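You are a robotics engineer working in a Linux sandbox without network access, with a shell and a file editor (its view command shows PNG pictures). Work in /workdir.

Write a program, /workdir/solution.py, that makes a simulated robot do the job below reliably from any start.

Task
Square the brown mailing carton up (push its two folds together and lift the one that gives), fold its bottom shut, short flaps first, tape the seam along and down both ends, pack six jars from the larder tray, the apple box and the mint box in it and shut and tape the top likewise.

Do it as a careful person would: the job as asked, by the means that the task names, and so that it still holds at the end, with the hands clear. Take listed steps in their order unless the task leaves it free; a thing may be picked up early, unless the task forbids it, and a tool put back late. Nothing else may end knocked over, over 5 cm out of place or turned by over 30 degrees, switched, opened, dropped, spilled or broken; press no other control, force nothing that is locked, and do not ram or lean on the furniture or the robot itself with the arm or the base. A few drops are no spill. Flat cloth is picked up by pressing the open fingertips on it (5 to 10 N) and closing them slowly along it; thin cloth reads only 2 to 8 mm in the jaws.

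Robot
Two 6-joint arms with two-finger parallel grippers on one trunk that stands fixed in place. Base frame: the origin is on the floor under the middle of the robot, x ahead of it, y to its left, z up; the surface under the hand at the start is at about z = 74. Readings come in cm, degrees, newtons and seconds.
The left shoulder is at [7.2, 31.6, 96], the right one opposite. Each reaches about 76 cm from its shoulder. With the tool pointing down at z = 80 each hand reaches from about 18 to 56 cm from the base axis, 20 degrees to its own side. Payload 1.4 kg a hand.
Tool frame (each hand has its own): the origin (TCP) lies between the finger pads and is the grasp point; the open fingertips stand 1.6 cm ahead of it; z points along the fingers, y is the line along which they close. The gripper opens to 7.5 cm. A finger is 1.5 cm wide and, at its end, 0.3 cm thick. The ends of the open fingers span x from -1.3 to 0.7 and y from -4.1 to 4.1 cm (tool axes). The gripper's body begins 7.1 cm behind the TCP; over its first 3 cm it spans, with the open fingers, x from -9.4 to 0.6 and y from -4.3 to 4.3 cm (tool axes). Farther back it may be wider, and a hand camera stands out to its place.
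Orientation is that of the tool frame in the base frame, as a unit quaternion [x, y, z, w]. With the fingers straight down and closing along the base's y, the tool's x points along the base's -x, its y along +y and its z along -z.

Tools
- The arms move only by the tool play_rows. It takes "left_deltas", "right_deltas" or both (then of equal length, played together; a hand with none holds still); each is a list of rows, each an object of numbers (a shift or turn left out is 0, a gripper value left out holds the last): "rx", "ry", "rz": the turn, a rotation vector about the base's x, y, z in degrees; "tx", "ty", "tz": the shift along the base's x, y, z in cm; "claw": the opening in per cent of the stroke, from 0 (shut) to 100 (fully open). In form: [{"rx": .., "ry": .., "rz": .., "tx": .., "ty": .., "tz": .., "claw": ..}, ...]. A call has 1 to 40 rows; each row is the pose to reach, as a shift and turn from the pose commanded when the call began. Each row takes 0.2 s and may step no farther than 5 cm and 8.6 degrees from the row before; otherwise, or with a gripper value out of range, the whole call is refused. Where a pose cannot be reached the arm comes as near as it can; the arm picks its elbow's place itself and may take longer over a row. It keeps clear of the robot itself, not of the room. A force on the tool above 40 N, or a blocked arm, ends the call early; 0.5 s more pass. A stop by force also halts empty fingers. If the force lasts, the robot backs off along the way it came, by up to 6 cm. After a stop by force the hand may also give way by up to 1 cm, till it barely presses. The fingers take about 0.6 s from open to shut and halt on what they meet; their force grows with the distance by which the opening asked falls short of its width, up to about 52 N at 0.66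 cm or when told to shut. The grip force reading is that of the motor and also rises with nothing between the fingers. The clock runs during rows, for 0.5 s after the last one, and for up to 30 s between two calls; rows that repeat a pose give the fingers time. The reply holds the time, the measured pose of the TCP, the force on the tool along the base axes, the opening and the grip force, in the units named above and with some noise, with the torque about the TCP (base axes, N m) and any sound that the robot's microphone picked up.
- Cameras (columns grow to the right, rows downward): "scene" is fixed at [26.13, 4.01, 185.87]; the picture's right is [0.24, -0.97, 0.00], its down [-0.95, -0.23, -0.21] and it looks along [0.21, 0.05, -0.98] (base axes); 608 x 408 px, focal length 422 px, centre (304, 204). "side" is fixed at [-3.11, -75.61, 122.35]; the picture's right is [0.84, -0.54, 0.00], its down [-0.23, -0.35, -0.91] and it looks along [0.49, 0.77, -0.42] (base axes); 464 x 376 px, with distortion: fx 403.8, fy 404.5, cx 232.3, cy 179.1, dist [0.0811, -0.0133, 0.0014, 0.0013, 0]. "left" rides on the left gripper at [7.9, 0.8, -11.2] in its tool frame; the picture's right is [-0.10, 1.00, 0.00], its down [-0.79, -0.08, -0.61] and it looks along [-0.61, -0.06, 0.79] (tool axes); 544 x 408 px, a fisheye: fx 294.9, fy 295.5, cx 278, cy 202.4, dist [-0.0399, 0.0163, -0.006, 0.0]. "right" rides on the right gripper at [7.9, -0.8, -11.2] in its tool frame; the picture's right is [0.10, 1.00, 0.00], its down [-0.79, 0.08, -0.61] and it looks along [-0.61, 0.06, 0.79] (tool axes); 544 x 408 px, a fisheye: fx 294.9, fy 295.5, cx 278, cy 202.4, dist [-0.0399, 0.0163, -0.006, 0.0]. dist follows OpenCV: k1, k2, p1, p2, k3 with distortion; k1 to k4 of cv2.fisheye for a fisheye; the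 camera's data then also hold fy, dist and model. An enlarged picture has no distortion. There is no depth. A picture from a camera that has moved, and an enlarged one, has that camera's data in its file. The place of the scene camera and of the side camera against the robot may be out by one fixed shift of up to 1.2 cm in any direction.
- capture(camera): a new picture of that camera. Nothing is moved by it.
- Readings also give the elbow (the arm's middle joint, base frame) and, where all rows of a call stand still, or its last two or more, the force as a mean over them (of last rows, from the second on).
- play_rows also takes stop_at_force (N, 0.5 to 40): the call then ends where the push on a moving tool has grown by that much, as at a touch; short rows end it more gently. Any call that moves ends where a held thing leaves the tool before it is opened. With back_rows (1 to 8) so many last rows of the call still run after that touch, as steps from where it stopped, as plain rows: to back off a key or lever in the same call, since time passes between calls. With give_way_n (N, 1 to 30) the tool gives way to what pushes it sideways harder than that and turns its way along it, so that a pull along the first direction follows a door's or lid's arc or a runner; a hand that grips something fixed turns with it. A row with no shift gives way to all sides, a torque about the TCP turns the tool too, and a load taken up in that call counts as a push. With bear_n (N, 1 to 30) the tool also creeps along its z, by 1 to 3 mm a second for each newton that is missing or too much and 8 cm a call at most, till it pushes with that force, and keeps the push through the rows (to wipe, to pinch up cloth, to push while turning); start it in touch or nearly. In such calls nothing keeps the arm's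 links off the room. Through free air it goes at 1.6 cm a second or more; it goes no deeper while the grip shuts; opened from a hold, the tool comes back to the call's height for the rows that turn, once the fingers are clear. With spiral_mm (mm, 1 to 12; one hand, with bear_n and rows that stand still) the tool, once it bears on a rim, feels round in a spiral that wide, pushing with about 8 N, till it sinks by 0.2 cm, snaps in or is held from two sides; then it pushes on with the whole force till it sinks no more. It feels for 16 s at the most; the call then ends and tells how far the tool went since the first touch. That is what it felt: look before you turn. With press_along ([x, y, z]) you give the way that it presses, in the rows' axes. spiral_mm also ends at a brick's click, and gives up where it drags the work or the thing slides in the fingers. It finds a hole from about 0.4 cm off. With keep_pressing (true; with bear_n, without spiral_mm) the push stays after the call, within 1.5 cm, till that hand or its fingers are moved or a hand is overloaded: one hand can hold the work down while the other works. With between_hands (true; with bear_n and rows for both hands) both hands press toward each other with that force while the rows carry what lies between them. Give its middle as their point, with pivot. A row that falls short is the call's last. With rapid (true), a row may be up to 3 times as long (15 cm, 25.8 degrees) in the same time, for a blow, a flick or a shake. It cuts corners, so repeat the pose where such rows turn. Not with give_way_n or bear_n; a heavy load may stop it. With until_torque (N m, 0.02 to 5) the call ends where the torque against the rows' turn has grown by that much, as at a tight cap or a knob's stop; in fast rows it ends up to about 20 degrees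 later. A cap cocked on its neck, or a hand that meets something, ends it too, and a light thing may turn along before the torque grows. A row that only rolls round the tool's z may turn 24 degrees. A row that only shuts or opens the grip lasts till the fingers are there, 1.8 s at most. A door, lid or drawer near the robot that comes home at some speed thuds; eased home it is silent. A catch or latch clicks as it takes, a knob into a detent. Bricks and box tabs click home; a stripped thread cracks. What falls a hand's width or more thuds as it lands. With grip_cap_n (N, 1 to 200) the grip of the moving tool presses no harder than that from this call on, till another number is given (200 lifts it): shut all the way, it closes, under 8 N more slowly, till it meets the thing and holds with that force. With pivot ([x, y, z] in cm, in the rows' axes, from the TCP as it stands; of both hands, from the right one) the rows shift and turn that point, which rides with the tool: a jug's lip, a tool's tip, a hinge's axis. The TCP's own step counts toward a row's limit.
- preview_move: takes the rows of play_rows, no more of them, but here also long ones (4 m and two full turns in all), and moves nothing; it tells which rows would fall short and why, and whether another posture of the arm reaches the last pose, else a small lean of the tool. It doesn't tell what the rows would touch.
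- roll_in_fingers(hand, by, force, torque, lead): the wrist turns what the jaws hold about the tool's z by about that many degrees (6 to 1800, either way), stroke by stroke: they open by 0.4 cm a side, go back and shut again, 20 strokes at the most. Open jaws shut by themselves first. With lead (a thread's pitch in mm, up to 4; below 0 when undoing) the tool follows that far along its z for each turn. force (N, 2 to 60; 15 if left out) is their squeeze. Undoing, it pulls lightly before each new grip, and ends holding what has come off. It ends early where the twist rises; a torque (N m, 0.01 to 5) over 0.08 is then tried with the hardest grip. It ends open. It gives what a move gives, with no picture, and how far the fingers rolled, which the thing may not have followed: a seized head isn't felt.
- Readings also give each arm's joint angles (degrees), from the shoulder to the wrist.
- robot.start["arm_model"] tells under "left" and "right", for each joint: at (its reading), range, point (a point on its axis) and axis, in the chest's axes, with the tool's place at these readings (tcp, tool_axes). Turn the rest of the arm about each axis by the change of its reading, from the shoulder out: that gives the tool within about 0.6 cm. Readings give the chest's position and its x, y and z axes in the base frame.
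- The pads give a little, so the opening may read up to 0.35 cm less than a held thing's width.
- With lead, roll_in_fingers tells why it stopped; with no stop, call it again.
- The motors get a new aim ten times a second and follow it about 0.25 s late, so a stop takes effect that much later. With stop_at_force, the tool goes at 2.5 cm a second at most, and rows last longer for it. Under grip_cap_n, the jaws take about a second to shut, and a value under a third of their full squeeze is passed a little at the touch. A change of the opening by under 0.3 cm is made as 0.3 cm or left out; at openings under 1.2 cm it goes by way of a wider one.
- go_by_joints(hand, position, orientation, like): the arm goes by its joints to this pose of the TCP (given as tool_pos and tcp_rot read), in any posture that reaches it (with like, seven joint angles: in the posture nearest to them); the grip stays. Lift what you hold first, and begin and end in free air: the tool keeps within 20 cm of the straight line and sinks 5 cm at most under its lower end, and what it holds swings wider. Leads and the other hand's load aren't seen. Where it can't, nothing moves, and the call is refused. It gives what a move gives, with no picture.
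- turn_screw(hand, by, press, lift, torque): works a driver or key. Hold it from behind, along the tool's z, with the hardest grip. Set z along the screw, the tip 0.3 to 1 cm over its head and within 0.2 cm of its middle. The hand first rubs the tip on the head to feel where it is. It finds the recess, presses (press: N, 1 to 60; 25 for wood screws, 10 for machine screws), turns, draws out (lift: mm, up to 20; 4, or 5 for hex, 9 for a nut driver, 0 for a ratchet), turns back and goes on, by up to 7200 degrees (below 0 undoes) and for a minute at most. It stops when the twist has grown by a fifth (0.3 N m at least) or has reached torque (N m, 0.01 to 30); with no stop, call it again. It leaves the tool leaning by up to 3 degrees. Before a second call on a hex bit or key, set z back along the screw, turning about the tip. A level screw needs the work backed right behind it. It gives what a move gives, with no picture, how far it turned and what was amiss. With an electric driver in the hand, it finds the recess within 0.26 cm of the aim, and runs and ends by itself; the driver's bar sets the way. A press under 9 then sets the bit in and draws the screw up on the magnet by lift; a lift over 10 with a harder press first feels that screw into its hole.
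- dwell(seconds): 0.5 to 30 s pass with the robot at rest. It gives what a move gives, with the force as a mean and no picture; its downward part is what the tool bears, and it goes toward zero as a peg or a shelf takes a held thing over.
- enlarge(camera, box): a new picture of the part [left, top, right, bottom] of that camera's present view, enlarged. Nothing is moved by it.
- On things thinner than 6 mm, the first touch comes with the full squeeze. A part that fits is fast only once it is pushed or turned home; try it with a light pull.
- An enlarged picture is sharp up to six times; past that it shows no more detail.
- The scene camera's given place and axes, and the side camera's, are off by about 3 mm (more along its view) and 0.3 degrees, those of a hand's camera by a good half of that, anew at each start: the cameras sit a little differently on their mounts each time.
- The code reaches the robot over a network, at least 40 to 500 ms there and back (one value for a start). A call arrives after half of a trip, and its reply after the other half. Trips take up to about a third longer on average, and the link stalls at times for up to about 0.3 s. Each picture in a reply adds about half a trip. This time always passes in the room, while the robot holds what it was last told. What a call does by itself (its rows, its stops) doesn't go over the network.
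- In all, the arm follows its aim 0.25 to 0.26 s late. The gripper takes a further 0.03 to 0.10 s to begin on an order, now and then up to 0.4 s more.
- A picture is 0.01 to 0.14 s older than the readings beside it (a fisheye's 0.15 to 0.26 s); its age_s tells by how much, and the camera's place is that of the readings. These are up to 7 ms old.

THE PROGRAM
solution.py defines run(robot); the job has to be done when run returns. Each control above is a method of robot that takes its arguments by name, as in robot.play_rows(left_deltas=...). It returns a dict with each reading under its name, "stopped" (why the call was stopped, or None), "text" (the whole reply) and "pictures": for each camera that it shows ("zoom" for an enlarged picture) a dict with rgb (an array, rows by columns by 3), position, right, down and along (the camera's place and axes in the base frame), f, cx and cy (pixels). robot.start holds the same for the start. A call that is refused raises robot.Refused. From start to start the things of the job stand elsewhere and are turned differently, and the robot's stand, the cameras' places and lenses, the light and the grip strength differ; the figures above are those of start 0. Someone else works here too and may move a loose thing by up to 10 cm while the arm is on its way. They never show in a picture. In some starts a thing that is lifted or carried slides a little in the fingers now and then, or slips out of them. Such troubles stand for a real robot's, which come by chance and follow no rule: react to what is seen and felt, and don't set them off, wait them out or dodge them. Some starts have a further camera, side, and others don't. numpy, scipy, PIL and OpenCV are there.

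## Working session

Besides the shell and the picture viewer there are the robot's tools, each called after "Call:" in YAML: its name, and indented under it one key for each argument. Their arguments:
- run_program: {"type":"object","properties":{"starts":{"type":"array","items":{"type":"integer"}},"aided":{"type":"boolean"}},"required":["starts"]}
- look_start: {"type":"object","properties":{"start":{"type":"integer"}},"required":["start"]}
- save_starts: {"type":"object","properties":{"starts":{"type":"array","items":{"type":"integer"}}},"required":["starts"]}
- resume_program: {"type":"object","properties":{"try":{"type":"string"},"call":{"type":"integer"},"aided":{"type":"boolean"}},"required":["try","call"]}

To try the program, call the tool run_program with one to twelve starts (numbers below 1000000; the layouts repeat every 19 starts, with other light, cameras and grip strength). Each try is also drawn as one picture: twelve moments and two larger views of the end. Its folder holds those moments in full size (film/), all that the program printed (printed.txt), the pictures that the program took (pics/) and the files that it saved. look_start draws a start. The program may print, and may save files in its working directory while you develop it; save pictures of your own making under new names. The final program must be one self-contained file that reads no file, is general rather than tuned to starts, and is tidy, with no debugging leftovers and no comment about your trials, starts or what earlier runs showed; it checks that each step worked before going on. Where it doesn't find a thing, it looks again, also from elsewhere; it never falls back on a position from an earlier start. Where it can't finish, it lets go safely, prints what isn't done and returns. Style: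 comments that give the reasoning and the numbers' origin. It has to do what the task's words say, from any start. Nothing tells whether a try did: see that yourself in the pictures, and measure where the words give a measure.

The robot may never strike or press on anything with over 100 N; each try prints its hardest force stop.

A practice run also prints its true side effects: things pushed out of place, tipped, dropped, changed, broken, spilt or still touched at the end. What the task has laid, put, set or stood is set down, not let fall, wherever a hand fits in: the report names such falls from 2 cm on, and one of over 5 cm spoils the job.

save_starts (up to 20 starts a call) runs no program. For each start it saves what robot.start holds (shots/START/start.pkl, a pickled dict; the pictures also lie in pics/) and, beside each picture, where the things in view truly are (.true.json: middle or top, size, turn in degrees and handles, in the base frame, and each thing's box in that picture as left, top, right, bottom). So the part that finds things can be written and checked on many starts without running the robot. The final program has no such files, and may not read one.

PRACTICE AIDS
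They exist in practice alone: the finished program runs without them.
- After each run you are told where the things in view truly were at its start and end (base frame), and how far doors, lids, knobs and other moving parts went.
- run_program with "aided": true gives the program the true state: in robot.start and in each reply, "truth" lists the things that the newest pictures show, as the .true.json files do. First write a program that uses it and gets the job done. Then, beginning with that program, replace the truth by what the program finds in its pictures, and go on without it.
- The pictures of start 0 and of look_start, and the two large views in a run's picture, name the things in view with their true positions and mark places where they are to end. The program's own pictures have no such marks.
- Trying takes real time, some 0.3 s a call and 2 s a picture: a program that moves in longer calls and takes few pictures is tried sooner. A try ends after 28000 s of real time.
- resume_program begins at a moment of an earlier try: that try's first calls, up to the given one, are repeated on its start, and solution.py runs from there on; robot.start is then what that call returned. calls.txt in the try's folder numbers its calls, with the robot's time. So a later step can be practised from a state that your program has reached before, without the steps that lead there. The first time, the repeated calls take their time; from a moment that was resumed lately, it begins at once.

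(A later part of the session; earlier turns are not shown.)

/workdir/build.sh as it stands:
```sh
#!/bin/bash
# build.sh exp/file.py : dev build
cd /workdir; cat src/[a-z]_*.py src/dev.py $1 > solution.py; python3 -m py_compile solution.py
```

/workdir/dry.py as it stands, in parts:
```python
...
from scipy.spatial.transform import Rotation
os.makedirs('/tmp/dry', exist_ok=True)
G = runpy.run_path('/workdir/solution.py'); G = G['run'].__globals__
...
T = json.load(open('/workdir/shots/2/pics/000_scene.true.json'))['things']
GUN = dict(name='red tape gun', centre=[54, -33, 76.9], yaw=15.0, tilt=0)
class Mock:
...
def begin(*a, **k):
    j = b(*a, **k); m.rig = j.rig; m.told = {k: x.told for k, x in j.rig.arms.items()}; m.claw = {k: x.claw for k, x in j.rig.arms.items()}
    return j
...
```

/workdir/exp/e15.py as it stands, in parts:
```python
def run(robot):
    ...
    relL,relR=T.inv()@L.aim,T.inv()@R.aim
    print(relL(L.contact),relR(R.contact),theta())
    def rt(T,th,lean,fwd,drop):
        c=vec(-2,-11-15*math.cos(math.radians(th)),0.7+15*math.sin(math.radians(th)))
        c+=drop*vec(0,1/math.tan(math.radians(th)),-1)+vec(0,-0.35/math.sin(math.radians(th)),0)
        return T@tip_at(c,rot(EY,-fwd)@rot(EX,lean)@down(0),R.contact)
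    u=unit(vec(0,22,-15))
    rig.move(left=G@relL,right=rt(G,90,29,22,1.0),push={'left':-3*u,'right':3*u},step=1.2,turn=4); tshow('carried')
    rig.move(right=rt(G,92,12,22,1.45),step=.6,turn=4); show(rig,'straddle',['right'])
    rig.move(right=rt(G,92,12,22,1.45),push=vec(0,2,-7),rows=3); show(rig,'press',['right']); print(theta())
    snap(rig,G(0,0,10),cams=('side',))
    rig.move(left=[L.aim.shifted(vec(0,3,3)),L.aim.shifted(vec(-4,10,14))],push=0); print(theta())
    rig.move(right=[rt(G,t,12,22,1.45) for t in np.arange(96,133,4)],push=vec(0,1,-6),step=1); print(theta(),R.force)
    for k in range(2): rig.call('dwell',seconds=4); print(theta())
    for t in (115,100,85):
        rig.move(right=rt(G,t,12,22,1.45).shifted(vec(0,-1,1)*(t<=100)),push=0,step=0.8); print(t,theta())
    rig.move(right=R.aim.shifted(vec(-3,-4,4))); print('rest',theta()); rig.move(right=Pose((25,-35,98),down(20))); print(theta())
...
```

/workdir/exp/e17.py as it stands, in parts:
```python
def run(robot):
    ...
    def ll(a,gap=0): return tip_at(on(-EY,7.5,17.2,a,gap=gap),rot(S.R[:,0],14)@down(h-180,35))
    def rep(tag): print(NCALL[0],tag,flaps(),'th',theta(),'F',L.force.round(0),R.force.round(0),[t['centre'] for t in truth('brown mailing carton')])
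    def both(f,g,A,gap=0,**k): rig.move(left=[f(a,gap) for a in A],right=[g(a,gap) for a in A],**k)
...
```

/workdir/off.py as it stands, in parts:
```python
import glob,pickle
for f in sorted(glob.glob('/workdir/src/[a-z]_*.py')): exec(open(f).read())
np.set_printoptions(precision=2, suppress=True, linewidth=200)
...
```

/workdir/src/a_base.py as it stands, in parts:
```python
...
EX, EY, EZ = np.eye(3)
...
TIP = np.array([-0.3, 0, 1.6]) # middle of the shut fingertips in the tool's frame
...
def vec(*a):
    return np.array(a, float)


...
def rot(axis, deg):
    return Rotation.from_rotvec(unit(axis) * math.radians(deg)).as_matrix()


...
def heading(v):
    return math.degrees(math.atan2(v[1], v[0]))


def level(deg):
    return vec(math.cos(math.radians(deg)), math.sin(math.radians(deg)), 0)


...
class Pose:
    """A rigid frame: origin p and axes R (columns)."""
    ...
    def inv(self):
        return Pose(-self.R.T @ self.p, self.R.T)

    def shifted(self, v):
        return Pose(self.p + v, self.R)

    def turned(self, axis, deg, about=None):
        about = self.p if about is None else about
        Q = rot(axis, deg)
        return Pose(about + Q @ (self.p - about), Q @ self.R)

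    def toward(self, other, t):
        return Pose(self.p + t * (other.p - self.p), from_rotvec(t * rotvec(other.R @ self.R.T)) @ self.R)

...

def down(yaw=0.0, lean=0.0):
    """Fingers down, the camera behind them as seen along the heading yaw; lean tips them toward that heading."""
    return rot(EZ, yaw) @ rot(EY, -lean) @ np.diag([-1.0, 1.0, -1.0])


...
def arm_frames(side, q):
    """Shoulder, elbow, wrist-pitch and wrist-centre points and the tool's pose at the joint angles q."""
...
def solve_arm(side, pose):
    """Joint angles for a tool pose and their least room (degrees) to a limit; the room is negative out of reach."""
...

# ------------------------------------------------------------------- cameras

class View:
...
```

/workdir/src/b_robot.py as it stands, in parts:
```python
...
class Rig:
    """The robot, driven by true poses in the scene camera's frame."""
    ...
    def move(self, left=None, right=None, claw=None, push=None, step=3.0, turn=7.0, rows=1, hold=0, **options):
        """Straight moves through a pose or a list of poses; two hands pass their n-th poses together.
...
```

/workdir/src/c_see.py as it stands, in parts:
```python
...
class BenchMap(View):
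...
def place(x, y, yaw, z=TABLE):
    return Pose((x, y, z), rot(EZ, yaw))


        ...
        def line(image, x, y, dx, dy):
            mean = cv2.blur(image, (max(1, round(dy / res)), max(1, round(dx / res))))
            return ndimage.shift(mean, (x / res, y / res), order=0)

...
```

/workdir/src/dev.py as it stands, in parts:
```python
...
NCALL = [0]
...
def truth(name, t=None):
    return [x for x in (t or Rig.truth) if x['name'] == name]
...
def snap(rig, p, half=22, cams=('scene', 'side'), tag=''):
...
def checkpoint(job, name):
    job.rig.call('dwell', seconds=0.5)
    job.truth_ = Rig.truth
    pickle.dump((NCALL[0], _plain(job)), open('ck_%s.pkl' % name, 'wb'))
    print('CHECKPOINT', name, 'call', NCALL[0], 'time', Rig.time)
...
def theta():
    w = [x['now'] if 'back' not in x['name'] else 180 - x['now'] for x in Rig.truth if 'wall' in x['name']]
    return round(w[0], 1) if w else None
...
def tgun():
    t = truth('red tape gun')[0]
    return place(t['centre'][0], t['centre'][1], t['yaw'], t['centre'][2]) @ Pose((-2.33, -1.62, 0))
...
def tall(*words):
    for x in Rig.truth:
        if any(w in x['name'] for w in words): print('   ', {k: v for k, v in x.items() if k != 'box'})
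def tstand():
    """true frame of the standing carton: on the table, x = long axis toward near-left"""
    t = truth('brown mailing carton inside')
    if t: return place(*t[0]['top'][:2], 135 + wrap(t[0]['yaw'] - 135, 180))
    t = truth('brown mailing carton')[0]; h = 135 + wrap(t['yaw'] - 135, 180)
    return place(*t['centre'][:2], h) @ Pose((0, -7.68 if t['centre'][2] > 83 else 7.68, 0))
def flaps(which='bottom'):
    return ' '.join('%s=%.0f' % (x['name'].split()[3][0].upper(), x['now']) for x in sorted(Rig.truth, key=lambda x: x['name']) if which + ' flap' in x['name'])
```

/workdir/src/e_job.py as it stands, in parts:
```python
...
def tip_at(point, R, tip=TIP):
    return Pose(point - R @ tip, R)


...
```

View /workdir/v.png

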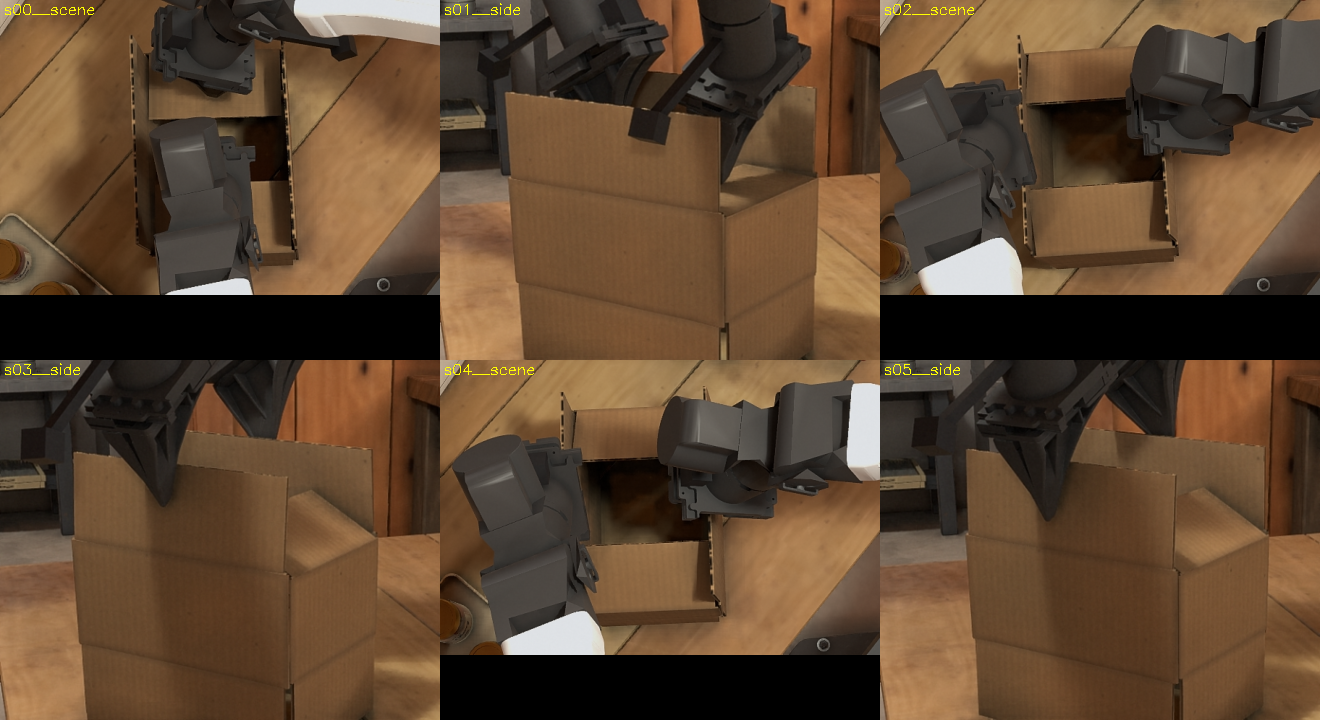

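```bash
cd /workdir
python3 - <<'E'
s=open('src/a_base.py').read()
new='''# -------------------------------------------------------------------- shapes

def chain(a, b, radius):
    """Balls (rows of x, y, z, radius) along a line."""
    n = 2 + int(np.linalg.norm(np.subtract(b, a)) / max(radius, 1.0))
    return np.column_stack([np.linspace(a, b, n), np.full(n, radius)])


def hand_shape(gap):
    """The gripper as balls in the tool's frame, as measured in side views; gap is its opening."""
    parts = [chain((-4.4, 0, -10), (-4.4, 0, -15), 2.9), chain((-4.4, 0, -17), (-4.4, 0, -17), 4.2),
             chain((-1.6, 0, -12.3), (7, 0, -12.3), 1.2), chain((8.5, 0, -12), (8.5, 0, -12), 2.6)]
    for s in (-1, 1):
        for z, back, thick in ((1.5, -0.5, 0.2), (0.7, -1.3, 0.35), (-0.3, -2.2, 0.5), (-1.5, -3.4, 0.8),
                               (-2.8, -4.9, 1.25), (-4.0, -6.4, 1.7)):
            y, r = s * (gap + thick) / 2, thick / 2
            parts.append(chain((0.6 - r, y, z), (back + r, y, z), r))
        for y in np.linspace(0, s * max(2.4, gap / 2 + 1.15), 3):
            parts += [chain((-8.2, y, z), (-0.7, y, z), 1.3) for z in (-5.8, -7.0)]
    return np.vstack(parts)


def placed(pose, balls):
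    return np.column_stack([pose(balls[:, :3]), balls[:, 3]])


class Block:
    """A box-shaped obstacle."""

    def __init__(self, pose, size):
        self.pose, self.half = pose, np.array(size, float) / 2

    def distance(self, balls):
        d = np.abs(self.pose.inv()(balls[:, :3])) - self.half
        return np.min(np.linalg.norm(np.maximum(d, 0), axis=1) + np.minimum(d.max(1), 0) - balls[:, 3])


# ------------------------------------------------------------------- cameras
'''
s=s.replace("# ------------------------------------------------------------------- cameras\n",new)
open('src/a_base.py','w').write(s)
E
cat >> src/dev.py <<'E'
def arm_balls(side, pose, gap):
    sh, el, pi, ce, _ = arm_frames(side, solve_arm(side, pose)[0])
    return np.vstack([placed(pose, hand_shape(gap)), chain(sh, el, 3.6), chain(el, pi, 3.4), chain(pi, ce, 3.6)])
def apart(a, b):
    return np.min(np.linalg.norm(a[:, None, :3] - b[None, :, :3], axis=-1) - a[:, None, 3] - b[None, :, 3])
def flap_block(S, out, half, z, a):
    side = np.cross(EZ, out); F = Pose(half * out + z * EZ, np.column_stack([out, side, EZ])).turned(side, -a)
    return Block(S @ F @ Pose((0.17, 0, 3.75)), (0.35, 14.4 if half > 10 else 22, 7.5))
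_play2 = Rig.play
def _apart(self, tracks, **o):
    n = len(next(iter(tracks.values()))); worst = (99, 0)
    for k in range(n):
        e = {s: tracks[s][k][:2] if s in tracks else (a.aim, a.claw) for s, a in self.arms.items()}
        worst = min(worst, (apart(*[arm_balls(s, p, c * .075) for s, (p, c) in e.items()]), k))
    if worst[0] < 0.3: print('  [%d] LIMIT arms apart %.1f at row %d/%d' % (NCALL[0] + 1, *worst, n))
    return _play2(self, tracks, **o)
if os.environ.get('DRY'): Rig.play = _apart
E
sed -i "s/^os.makedirs('\/tmp\/dry'/os.environ['DRY']='1'; os.makedirs('\/tmp\/dry'/" dry.py
sed -i "s/^for f in sorted(glob.glob('\/workdir\/src\/\[a-z\]_\*.py')): exec/for f in sorted(glob.glob('\/workdir\/src\/[a-z]_*.py'))+['\/workdir\/src\/dev.py']: exec/" off.py
cat > k.py <<'E'
exec(open('off.py').read())
import itertools
# short-flap fold: best hand orientation for each flap angle
for c in ((43.4,-3.3,132),(47,2,132),(42,10,132)):
  S=place(*c); h=c[2]
  longs=[flap_block(S,o,7.5,17.2,0) for o in (EY,-EY)]
  def on(out,half,z,a,r=6.0,u=0):
    a=math.radians(a); n=out*math.cos(a)+EZ*math.sin(a); d=-out*math.sin(a)+EZ*math.cos(a)
    return S(half*out+z*EZ+r*d+0.5*n+u*EY)
  for a in (0,45,90,135):
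    best=[]
    for side,out in (('left',EX),('right',-EX)):
      res=[]
      fl=flap_block(S,out,11,16.8,a)
      for yaw,lf,lo,u in itertools.product((0,45,90) if side=='right' else (0,),(0,10,20,30,40) if side=='right' else (0,),(0,10,20,30,40),(0,-2) if side=='right' else (0,)):
        R=rot(S.R[:,1],(-lo if side=='right' else lo))@rot(S.R[:,0],lf)@down(h-90+yaw if side=='right' else h-180)
        P=tip_at(on(out,11,16.8,a,u=u),R); B=arm_balls(side,P,0)
        far=B[np.linalg.norm(B[:,:3]-P(TIP),axis=1)>1.9]
        res.append((min(solve_arm(side,P)[1]/10,min(b.distance(B) for b in longs),3*fl.distance(far)),yaw,lf,lo,u,round(solve_arm(side,P)[1]),P))
      res.sort(key=lambda r:-r[0]); best.append(res[0])
      print(c,a,side,[(round(r[0],1),)+r[1:6] for r in res[:3]])
    print('   apart',round(apart(arm_balls('left',best[0][-1],0),arm_balls('right',best[1][-1],0)),1))
E
python3 k.py | sed 's/np.float64//g'
```

```text
(43.4, -3.3, 132) 0 left [((1.9), 0, 0, 40, 0, 59), ((1.3), 0, 0, 30, 0, 44), ((1.0), 0, 0, 20, 0, 30)]
(43.4, -3.3, 132) 0 right [(-2.1, 90, 0, 0, 0, -21), (-3.5, 90, 0, 10, 0, -35), (-3.8, 90, 0, 0, -2, -38)]
   apart 11.4
(43.4, -3.3, 132) 45 left [((4.5), 0, 0, 40, 0, 62), ((4.3), 0, 0, 30, 0, 46), ((3.0), 0, 0, 20, 0, 30)]
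(43.4, -3.3, 132) 45 right [((-0.8), 90, 0, 0, 0, -8), ((-2.0), 90, 0, 10, 0, -20), (-2.3, 90, 0, 0, -2, -23)]
   apart 2.9
(43.4, -3.3, 132) 90 left [((3.7), 0, 0, 30, 0, 53), ((3.6), 0, 0, 20, 0, 36), ((2.8), 0, 0, 40, 0, 66)]
(43.4, -3.3, 132) 90 right [((0.6), 90, 0, 0, 0, 6), ((0.0), 90, 0, 10, 0, 0), ((-0.1), 90, 0, 0, -2, -1)]
   apart -1.6
(43.4, -3.3, 132) 135 left [((1.4), 0, 0, 10, 0, 30), ((1.2), 0, 0, 0, 0, 12), ((0.4), 0, 0, 20, 0, 47)]
(43.4, -3.3, 132) 135 right [((1.6), 90, 0, 0, 0, 16), ((1.0), 90, 0, 0, -2, 10), ((1.0), 90, 0, 10, 0, 10)]
   apart -2.3
(47, 2, 132) 0 left [((1.9), 0, 0, 40, 0, 57), ((1.3), 0, 0, 30, 0, 43), ((1.0), 0, 0, 20, 0, 29)]
(47, 2, 132) 0 right [(-7.1, 90, 0, 0, 0, -71), (-8.2, 90, 0, 10, 0, -82), (-8.8, 90, 0, 0, -2, -88)]
   apart 11.4
(47, 2, 132) 45 left [((4.5), 0, 0, 40, 0, 60), ((4.3), 0, 0, 30, 0, 45), ((2.9), 0, 0, 20, 0, 29)]
(47, 2, 132) 45 right [(-5.8, 90, 0, 0, 0, -58), (-6.6, 90, 0, 10, 0, -66), (-7.5, 90, 0, 0, -2, -75)]
   apart 2.9
(47, 2, 132) 90 left [((3.7), 0, 0, 30, 0, 52), ((3.6), 0, 0, 20, 0, 36), ((2.8), 0, 0, 40, 0, 66)]
(47, 2, 132) 90 right [(-3.9, 90, 0, 0, 0, -39), (-4.5, 90, 0, 10, 0, -45), (-5.4, 90, 0, 20, 0, -54)]
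   apart -1.6
(47, 2, 132) 135 left [((1.4), 0, 0, 10, 0, 31), ((1.3), 0, 0, 0, 0, 13), ((0.4), 0, 0, 20, 0, 47)]
(47, 2, 132) 135 right [(-2.4, 90, 0, 0, 0, -24), (-3.2, 90, 0, 10, 0, -32), (-4.2, 90, 0, 20, 0, -42)]
   apart -2.3
(42, 10, 132) 0 left [((1.9), 0, 0, 40, 0, 49), ((1.3), 0, 0, 30, 0, 40), ((1.0), 0, 0, 20, 0, 30)]
(42, 10, 132) 0 right [(-7.5, 90, 0, 0, 0, -75), (-8.0, 90, 0, 10, 0, -80), (-8.5, 90, 0, 20, 0, -85)]
   apart 11.4
(42, 10, 132) 45 left [((4.5), 0, 0, 40, 0, 52), ((4.3), 0, 0, 30, 0, 45), ((3.3), 0, 0, 20, 0, 33)]
(42, 10, 132) 45 right [(-6.9, 90, 0, 0, 0, -69), (-7.1, 90, 0, 10, 0, -71), (-7.3, 90, 0, 20, 0, -73)]
   apart 2.9
(42, 10, 132) 90 left [((3.8), 0, 0, 20, 0, 42), ((3.7), 0, 0, 30, 0, 55), ((2.9), 0, 0, 10, 0, 29)]
(42, 10, 132) 90 right [(-5.3, 90, 0, 10, 0, -53), (-5.4, 90, 0, 0, 0, -54), (-5.4, 90, 0, 20, 0, -54)]
   apart -2.5
(42, 10, 132) 135 left [((2.4), 0, 0, 0, 0, 27), ((1.4), 0, 0, 10, 0, 40), ((0.4), 0, 0, 20, 0, 52)]
(42, 10, 132) 135 right [(-3.8, 90, 0, 0, 0, -38), (-3.8, 90, 0, 10, 0, -38), (-4.0, 90, 0, 20, 0, -40)]
   apart -3.8
```

```bash
cd /workdir && python3 - <<'E'
s=open('src/a_base.py').read()
s=s.replace('''def down(yaw=0.0, lean=0.0):
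    """Fingers down, the camera behind them as seen along the heading yaw; lean tips them toward that heading."""
    return rot(EZ, yaw) @ rot(EY, -lean) @ np.diag([-1.0, 1.0, -1.0])''','''def down(yaw=0.0, lean=0.0, toward=None):
    """Fingers down, the camera behind them as seen along the heading yaw; lean tips them toward that or another heading."""
    return rot(level(90 + (yaw if toward is None else toward)), -lean) @ rot(EZ, yaw) @ np.diag([-1.0, 1.0, -1.0])''')
open('src/a_base.py','w').write(s)
E
cat > k.py <<'E'
exec(open('off.py').read())
import itertools
# one orientation per angle that suits all work places
places=[place(*c) for c in ((42,-7,130),(46,2,125),(40,9,130))]
O=Pose()
longs=[flap_block(O,o,7.5,17.2,0) for o in (EY,-EY)]
def on(out,half,z,a,r=6.0,u=0):
    a=math.radians(a); n=out*math.cos(a)+EZ*math.sin(a); d=-out*math.sin(a)+EZ*math.cos(a)
    return half*out+z*EZ+r*d+0.5*n+u*EY
H=hand_shape(0)
for a in (0,45,90,135):
    R={}
    for side,out in (('left',EX),('right',-EX)):
      res=[]; fl=flap_block(O,out,11,16.8,a)
      opts=itertools.product((-150,-120,-90,-60,-30,0),(15,25,35,45),(-105,-90,-75,-60,-45),(0,-2,-4)) if side=='right' else itertools.product((180,),(10,20,30,40,50),(180,),(0,2))
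      for yaw,lean,az,u in opts:
        P=tip_at(on(out,11,16.8,a,u=u),down(yaw,lean,az)); B=placed(P,H)
        far=B[np.linalg.norm(B[:,:3]-P(TIP),axis=1)>1.9]
        c=min(min(b.distance(B) for b in longs),3*fl.distance(far))
        if c<0: continue
        room=min(solve_arm(side,S@P)[1] for S in places)
        res.append((min(room/10,c),yaw,lean,az,u,round(room),round(c,1),P))
      res.sort(key=lambda r:-r[0]); R[side]=res[:25]
    J=[]
    for l in R['left'][:6]:
      for r in R['right']:
        d=apart(arm_balls('left',places[1]@l[-1],0),arm_balls('right',places[1]@r[-1],0)); J.append((min(l[0],r[0],d),l[1:-1],r[1:-1],round(d,1)))
    J.sort(key=lambda r:-r[0])
    for j in J[:4]: print(a,round(j[0],1),*j[1:])
E
python3 k.py | sed 's/np.float64//g'
```

```text
0 1.7 (180, 50, 180, 0, 38, (2.6)) (-60, 45, -45, 0, 17, (1.7)) 20.4
0 1.7 (180, 50, 180, 2, 36, (2.6)) (-60, 45, -45, 0, 17, (1.7)) 20.4
0 1.7 (180, 40, 180, 0, 47, (1.9)) (-60, 45, -45, 0, 17, (1.7)) 18.5
0 1.7 (180, 40, 180, 2, 46, (1.9)) (-60, 45, -45, 0, 17, (1.7)) 18.5
45 3.3 (180, 40, 180, 0, 50, (4.5)) (-30, 45, -60, -4, 44, (3.3)) 5.9
45 3.3 (180, 30, 180, 0, 43, (4.3)) (-30, 45, -60, -4, 44, (3.3)) 4.0
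45 3.3 (180, 50, 180, 0, 40, (4.3)) (-30, 45, -60, -4, 44, (3.3)) 7.7
45 3.2 (180, 30, 180, 2, 44, (3.2)) (-30, 45, -60, -4, 44, (3.3)) 4.0
90 2.7 (180, 40, 180, 0, 46, (2.8)) (-90, 25, -90, 0, 37, (2.7)) 3.7
90 2.7 (180, 30, 180, 0, 51, (3.7)) (-90, 25, -75, 0, 35, (2.7)) 2.9
90 2.7 (180, 40, 180, 0, 46, (2.8)) (-90, 25, -75, 0, 35, (2.7)) 4.8
90 2.7 (180, 40, 180, 0, 46, (2.8)) (-90, 25, -105, 0, 34, (2.7)) 2.7
135 -0.6 (180, 20, 180, 2, 46, (0.4)) (0, 25, -60, -2, 13, (0.7)) -0.6
135 -0.7 (180, 20, 180, 0, 46, (0.4)) (0, 25, -60, -2, 13, (0.7)) -0.7
135 -0.7 (180, 20, 180, 0, 46, (0.4)) (-30, 25, -60, -2, 39, (0.7)) -0.7
135 -0.8 (180, 20, 180, 2, 46, (0.4)) (-30, 25, -60, -2, 39, (0.7)) -0.8
```

```bash
cd /workdir && cat > exp/e18.py <<'E'
def on(out,half,z,a,r=6.0,gap=0.0,u=0):
    a=math.radians(a); n=out*math.cos(a)+EZ*math.sin(a); d=-out*math.sin(a)+EZ*math.cos(a)
    return half*out+z*EZ+r*d+(0.3+gap)*n+u
def run(robot):
    job=begin(robot,'022_start2','f'); rig=job.rig; L,R=rig.left,rig.right
    S=tstand().shifted(job.off)
    def ls(a,gap=0): return S@tip_at(on(EX,11.18,16.8,a,gap=gap),down(180,np.interp(a,[0,90,135],[45,38,18])))
    def rs(a,gap=0): return S@tip_at(on(-EX,11.18,16.8,a,gap=gap,u=-2*EY),down(np.interp(a,[0,90,135],[-55,-70,-35]),np.interp(a,[0,90,135],[45,27,24]),np.interp(a,[0,90,135],[-50,-70,-60])))
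    def rep(tag): print(NCALL[0],tag,flaps(),'th',theta(),'F',L.force.round(0),R.force.round(0),[(t['centre'],t['yaw']) for t in truth('brown mailing carton')])
    rig.move(left=[ls(60),ls(80),ls(95)],right=[rs(60),rs(80),rs(95)],step=1.5)
    rig.move(left=[ls(a) for a in (110,123,135)],right=rs(95).shifted(-1.5*S.R[:,0]),step=1.2); rep('L135')
    rig.move(left=[ls(a) for a in (120,105,95)],step=1.2); rep('Lback')
    rig.move(left=ls(95).shifted(2*S.R[:,0]),right=[rs(a) for a in (95,110,123,135)],step=1.2); rep('R135')
    rig.move(left=ls(95).shifted(S.R@vec(5,0,5)),right=[rs(a) for a in (120,105,90,70)],step=1.2); rep('rest')
    S=tstand().shifted(job.off)
    FING=vec(-0.3,3.75,1.6) if (down(180)@EY)[1]<0 else vec(-0.3,-3.75,1.6)
    def rl(a,gap=0): return S@tip_at(on(EY,7.68,17.2,a,gap=gap,u=-1.5*EX),down(-90,np.interp(a,[0,90],[45,35])))
    def ll(a,gap=0,roll=25): return S@tip_at(on(-EY,7.68,17.2,a,r=5.6,gap=gap,u=6*EX),rot(EX,roll)@down(180,42),FING)
    rig.move(left=[ll(0,1.5).shifted(S.R@vec(7,0,3)),ll(0,1.5).shifted(3*EZ),ll(0,1.2)],right=[R.aim.shifted(9*EZ-3*EX),rl(0,2).shifted(4*EZ),rl(0,1.2)],claw=dict(left=100,right=0))
    rig.move(left=[ll(a) for a in (0,15,30,48)],right=[rl(a) for a in (0,15,32,55)],step=1); rep('48'); snap(rig,S(0,0,17),half=16)
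    rig.move(left=ll(48,roll=0),right=rl(60)); rep('straddle')
    def hold(w,up=0): return S@tip_at(vec(6.5,0,17.38+up),down(180,42))
    L.contact=TIP
    rig.move(left=hold(7.5,1.0),right=rl(80),push=dict(left=-8*EZ),step=1); rep('down')
    rig.move(left=hold(4,0),right=rl(60,3),claw=dict(left=60),push=dict(left=-16*EZ),step=1,rows=4); rep('held'); snap(rig,S(0,0,17),half=16)
    rig.move(right=[R.aim.shifted(vec(-4,-10,3)),Pose((44,-38,95),down(10,20))],step=4)
    G=tgun().shifted(job.off)
    A=Pose((-3.4,0,-0.7),down(0,25)); B=Pose((-1.6,0,-0.7),down(180))
    rig.move(right=[(G@A).shifted(7*EZ),G@A],claw=60,step=2.5); rig.move(right=G@A,claw=0,hold=3)
    R.load=(A.inv()(4,1.5,0),3.7); H=place(35,-46,60,76.9)
    rig.move(right=[(G@A).shifted(6*EZ),(H@A).shifted(6*EZ),(H@A).shifted(.8*EZ)],step=2.5)
    R.load=(np.zeros(3),0)
    rig.move(right=H@A,step=.5); rig.move(right=H@A,claw=60,hold=2)
    mid=Pose(H.p+vec(0,0,12),down(-25))
    rig.move(right=[(H@A).shifted(8*EZ),mid,(H@B).shifted(8*EZ),H@B],step=2.5,turn=8); rig.move(right=H@B,claw=0,hold=3)
    R.load=(B.inv()(4,1.5,0),3.7)
    rig.move(right=(H@B).shifted(14*EZ),step=2.5)
    C=S.shifted(17.38*EZ)
    def gun(u,z,psi):
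        gx=-EZ*math.cos(math.radians(psi))-EX*math.sin(math.radians(psi)); gy=-EX*math.cos(math.radians(psi))+EZ*math.sin(math.radians(psi))
        return C@Pose((u,0,z),np.column_stack([gx,gy,np.cross(gx,gy)]))@Pose((-16.45,3.4,0))@B
    rig.move(right=[Pose((42,-40,102),(H@B).toward(gun(-17,0,-15),.3).R),gun(-19,-2,-15)]); rep('gun'); tall('gun')
    snap(rig,S(0,0,17),half=22)
    checkpoint(job,'g')
E
./build.sh exp/e18.py && sed 's/centre=\[54, -33, 76.9\]/centre=[53.1,-31.4,76.9]/' -i dry.py && python3 dry.py
```

```text
dry time 50
```

```bash
cd /workdir && ls && ls src exp runs | head -100
```

```text
__pycache__
build.sh
dry.py
exp
fit.py
fit2.py
k.py
last.sh
m0.png
m12.png
m16.png
m4.png
m8.png
mont.py
off.py
pics
reg.py
reg12.pkl
reg18.pkl
reg2.py
reg6.pkl
runs
shots
solution.py
src
start0
v.png
v2.png
exp:
e1.py
e10.py
e11.py
e12.py
e13.py
e14.py
e15.py
e16.py
e17.py
e18.py
e2.py
e3.py
e4.py
e5.py
e6.py
e7.py
e8.py
e9.py

runs:
002_start0
003_start12
004_start12
004_start18
004_start6
005_start19
005_start20
005_start21
005_start22
005_start27
005_start28
005_start29
005_start32
006_start2
007_start2
008_start2
009_start2
010_start2
011_start2
012_start2
013_start2
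014_start2
015_start2
016_start2
017_start2
018_start2
019_start2
020_start2
021_start2
022_start2

src:
a_base.py
b_robot.py
c_see.py
d_calib.py
dev.py
e_job.py
```

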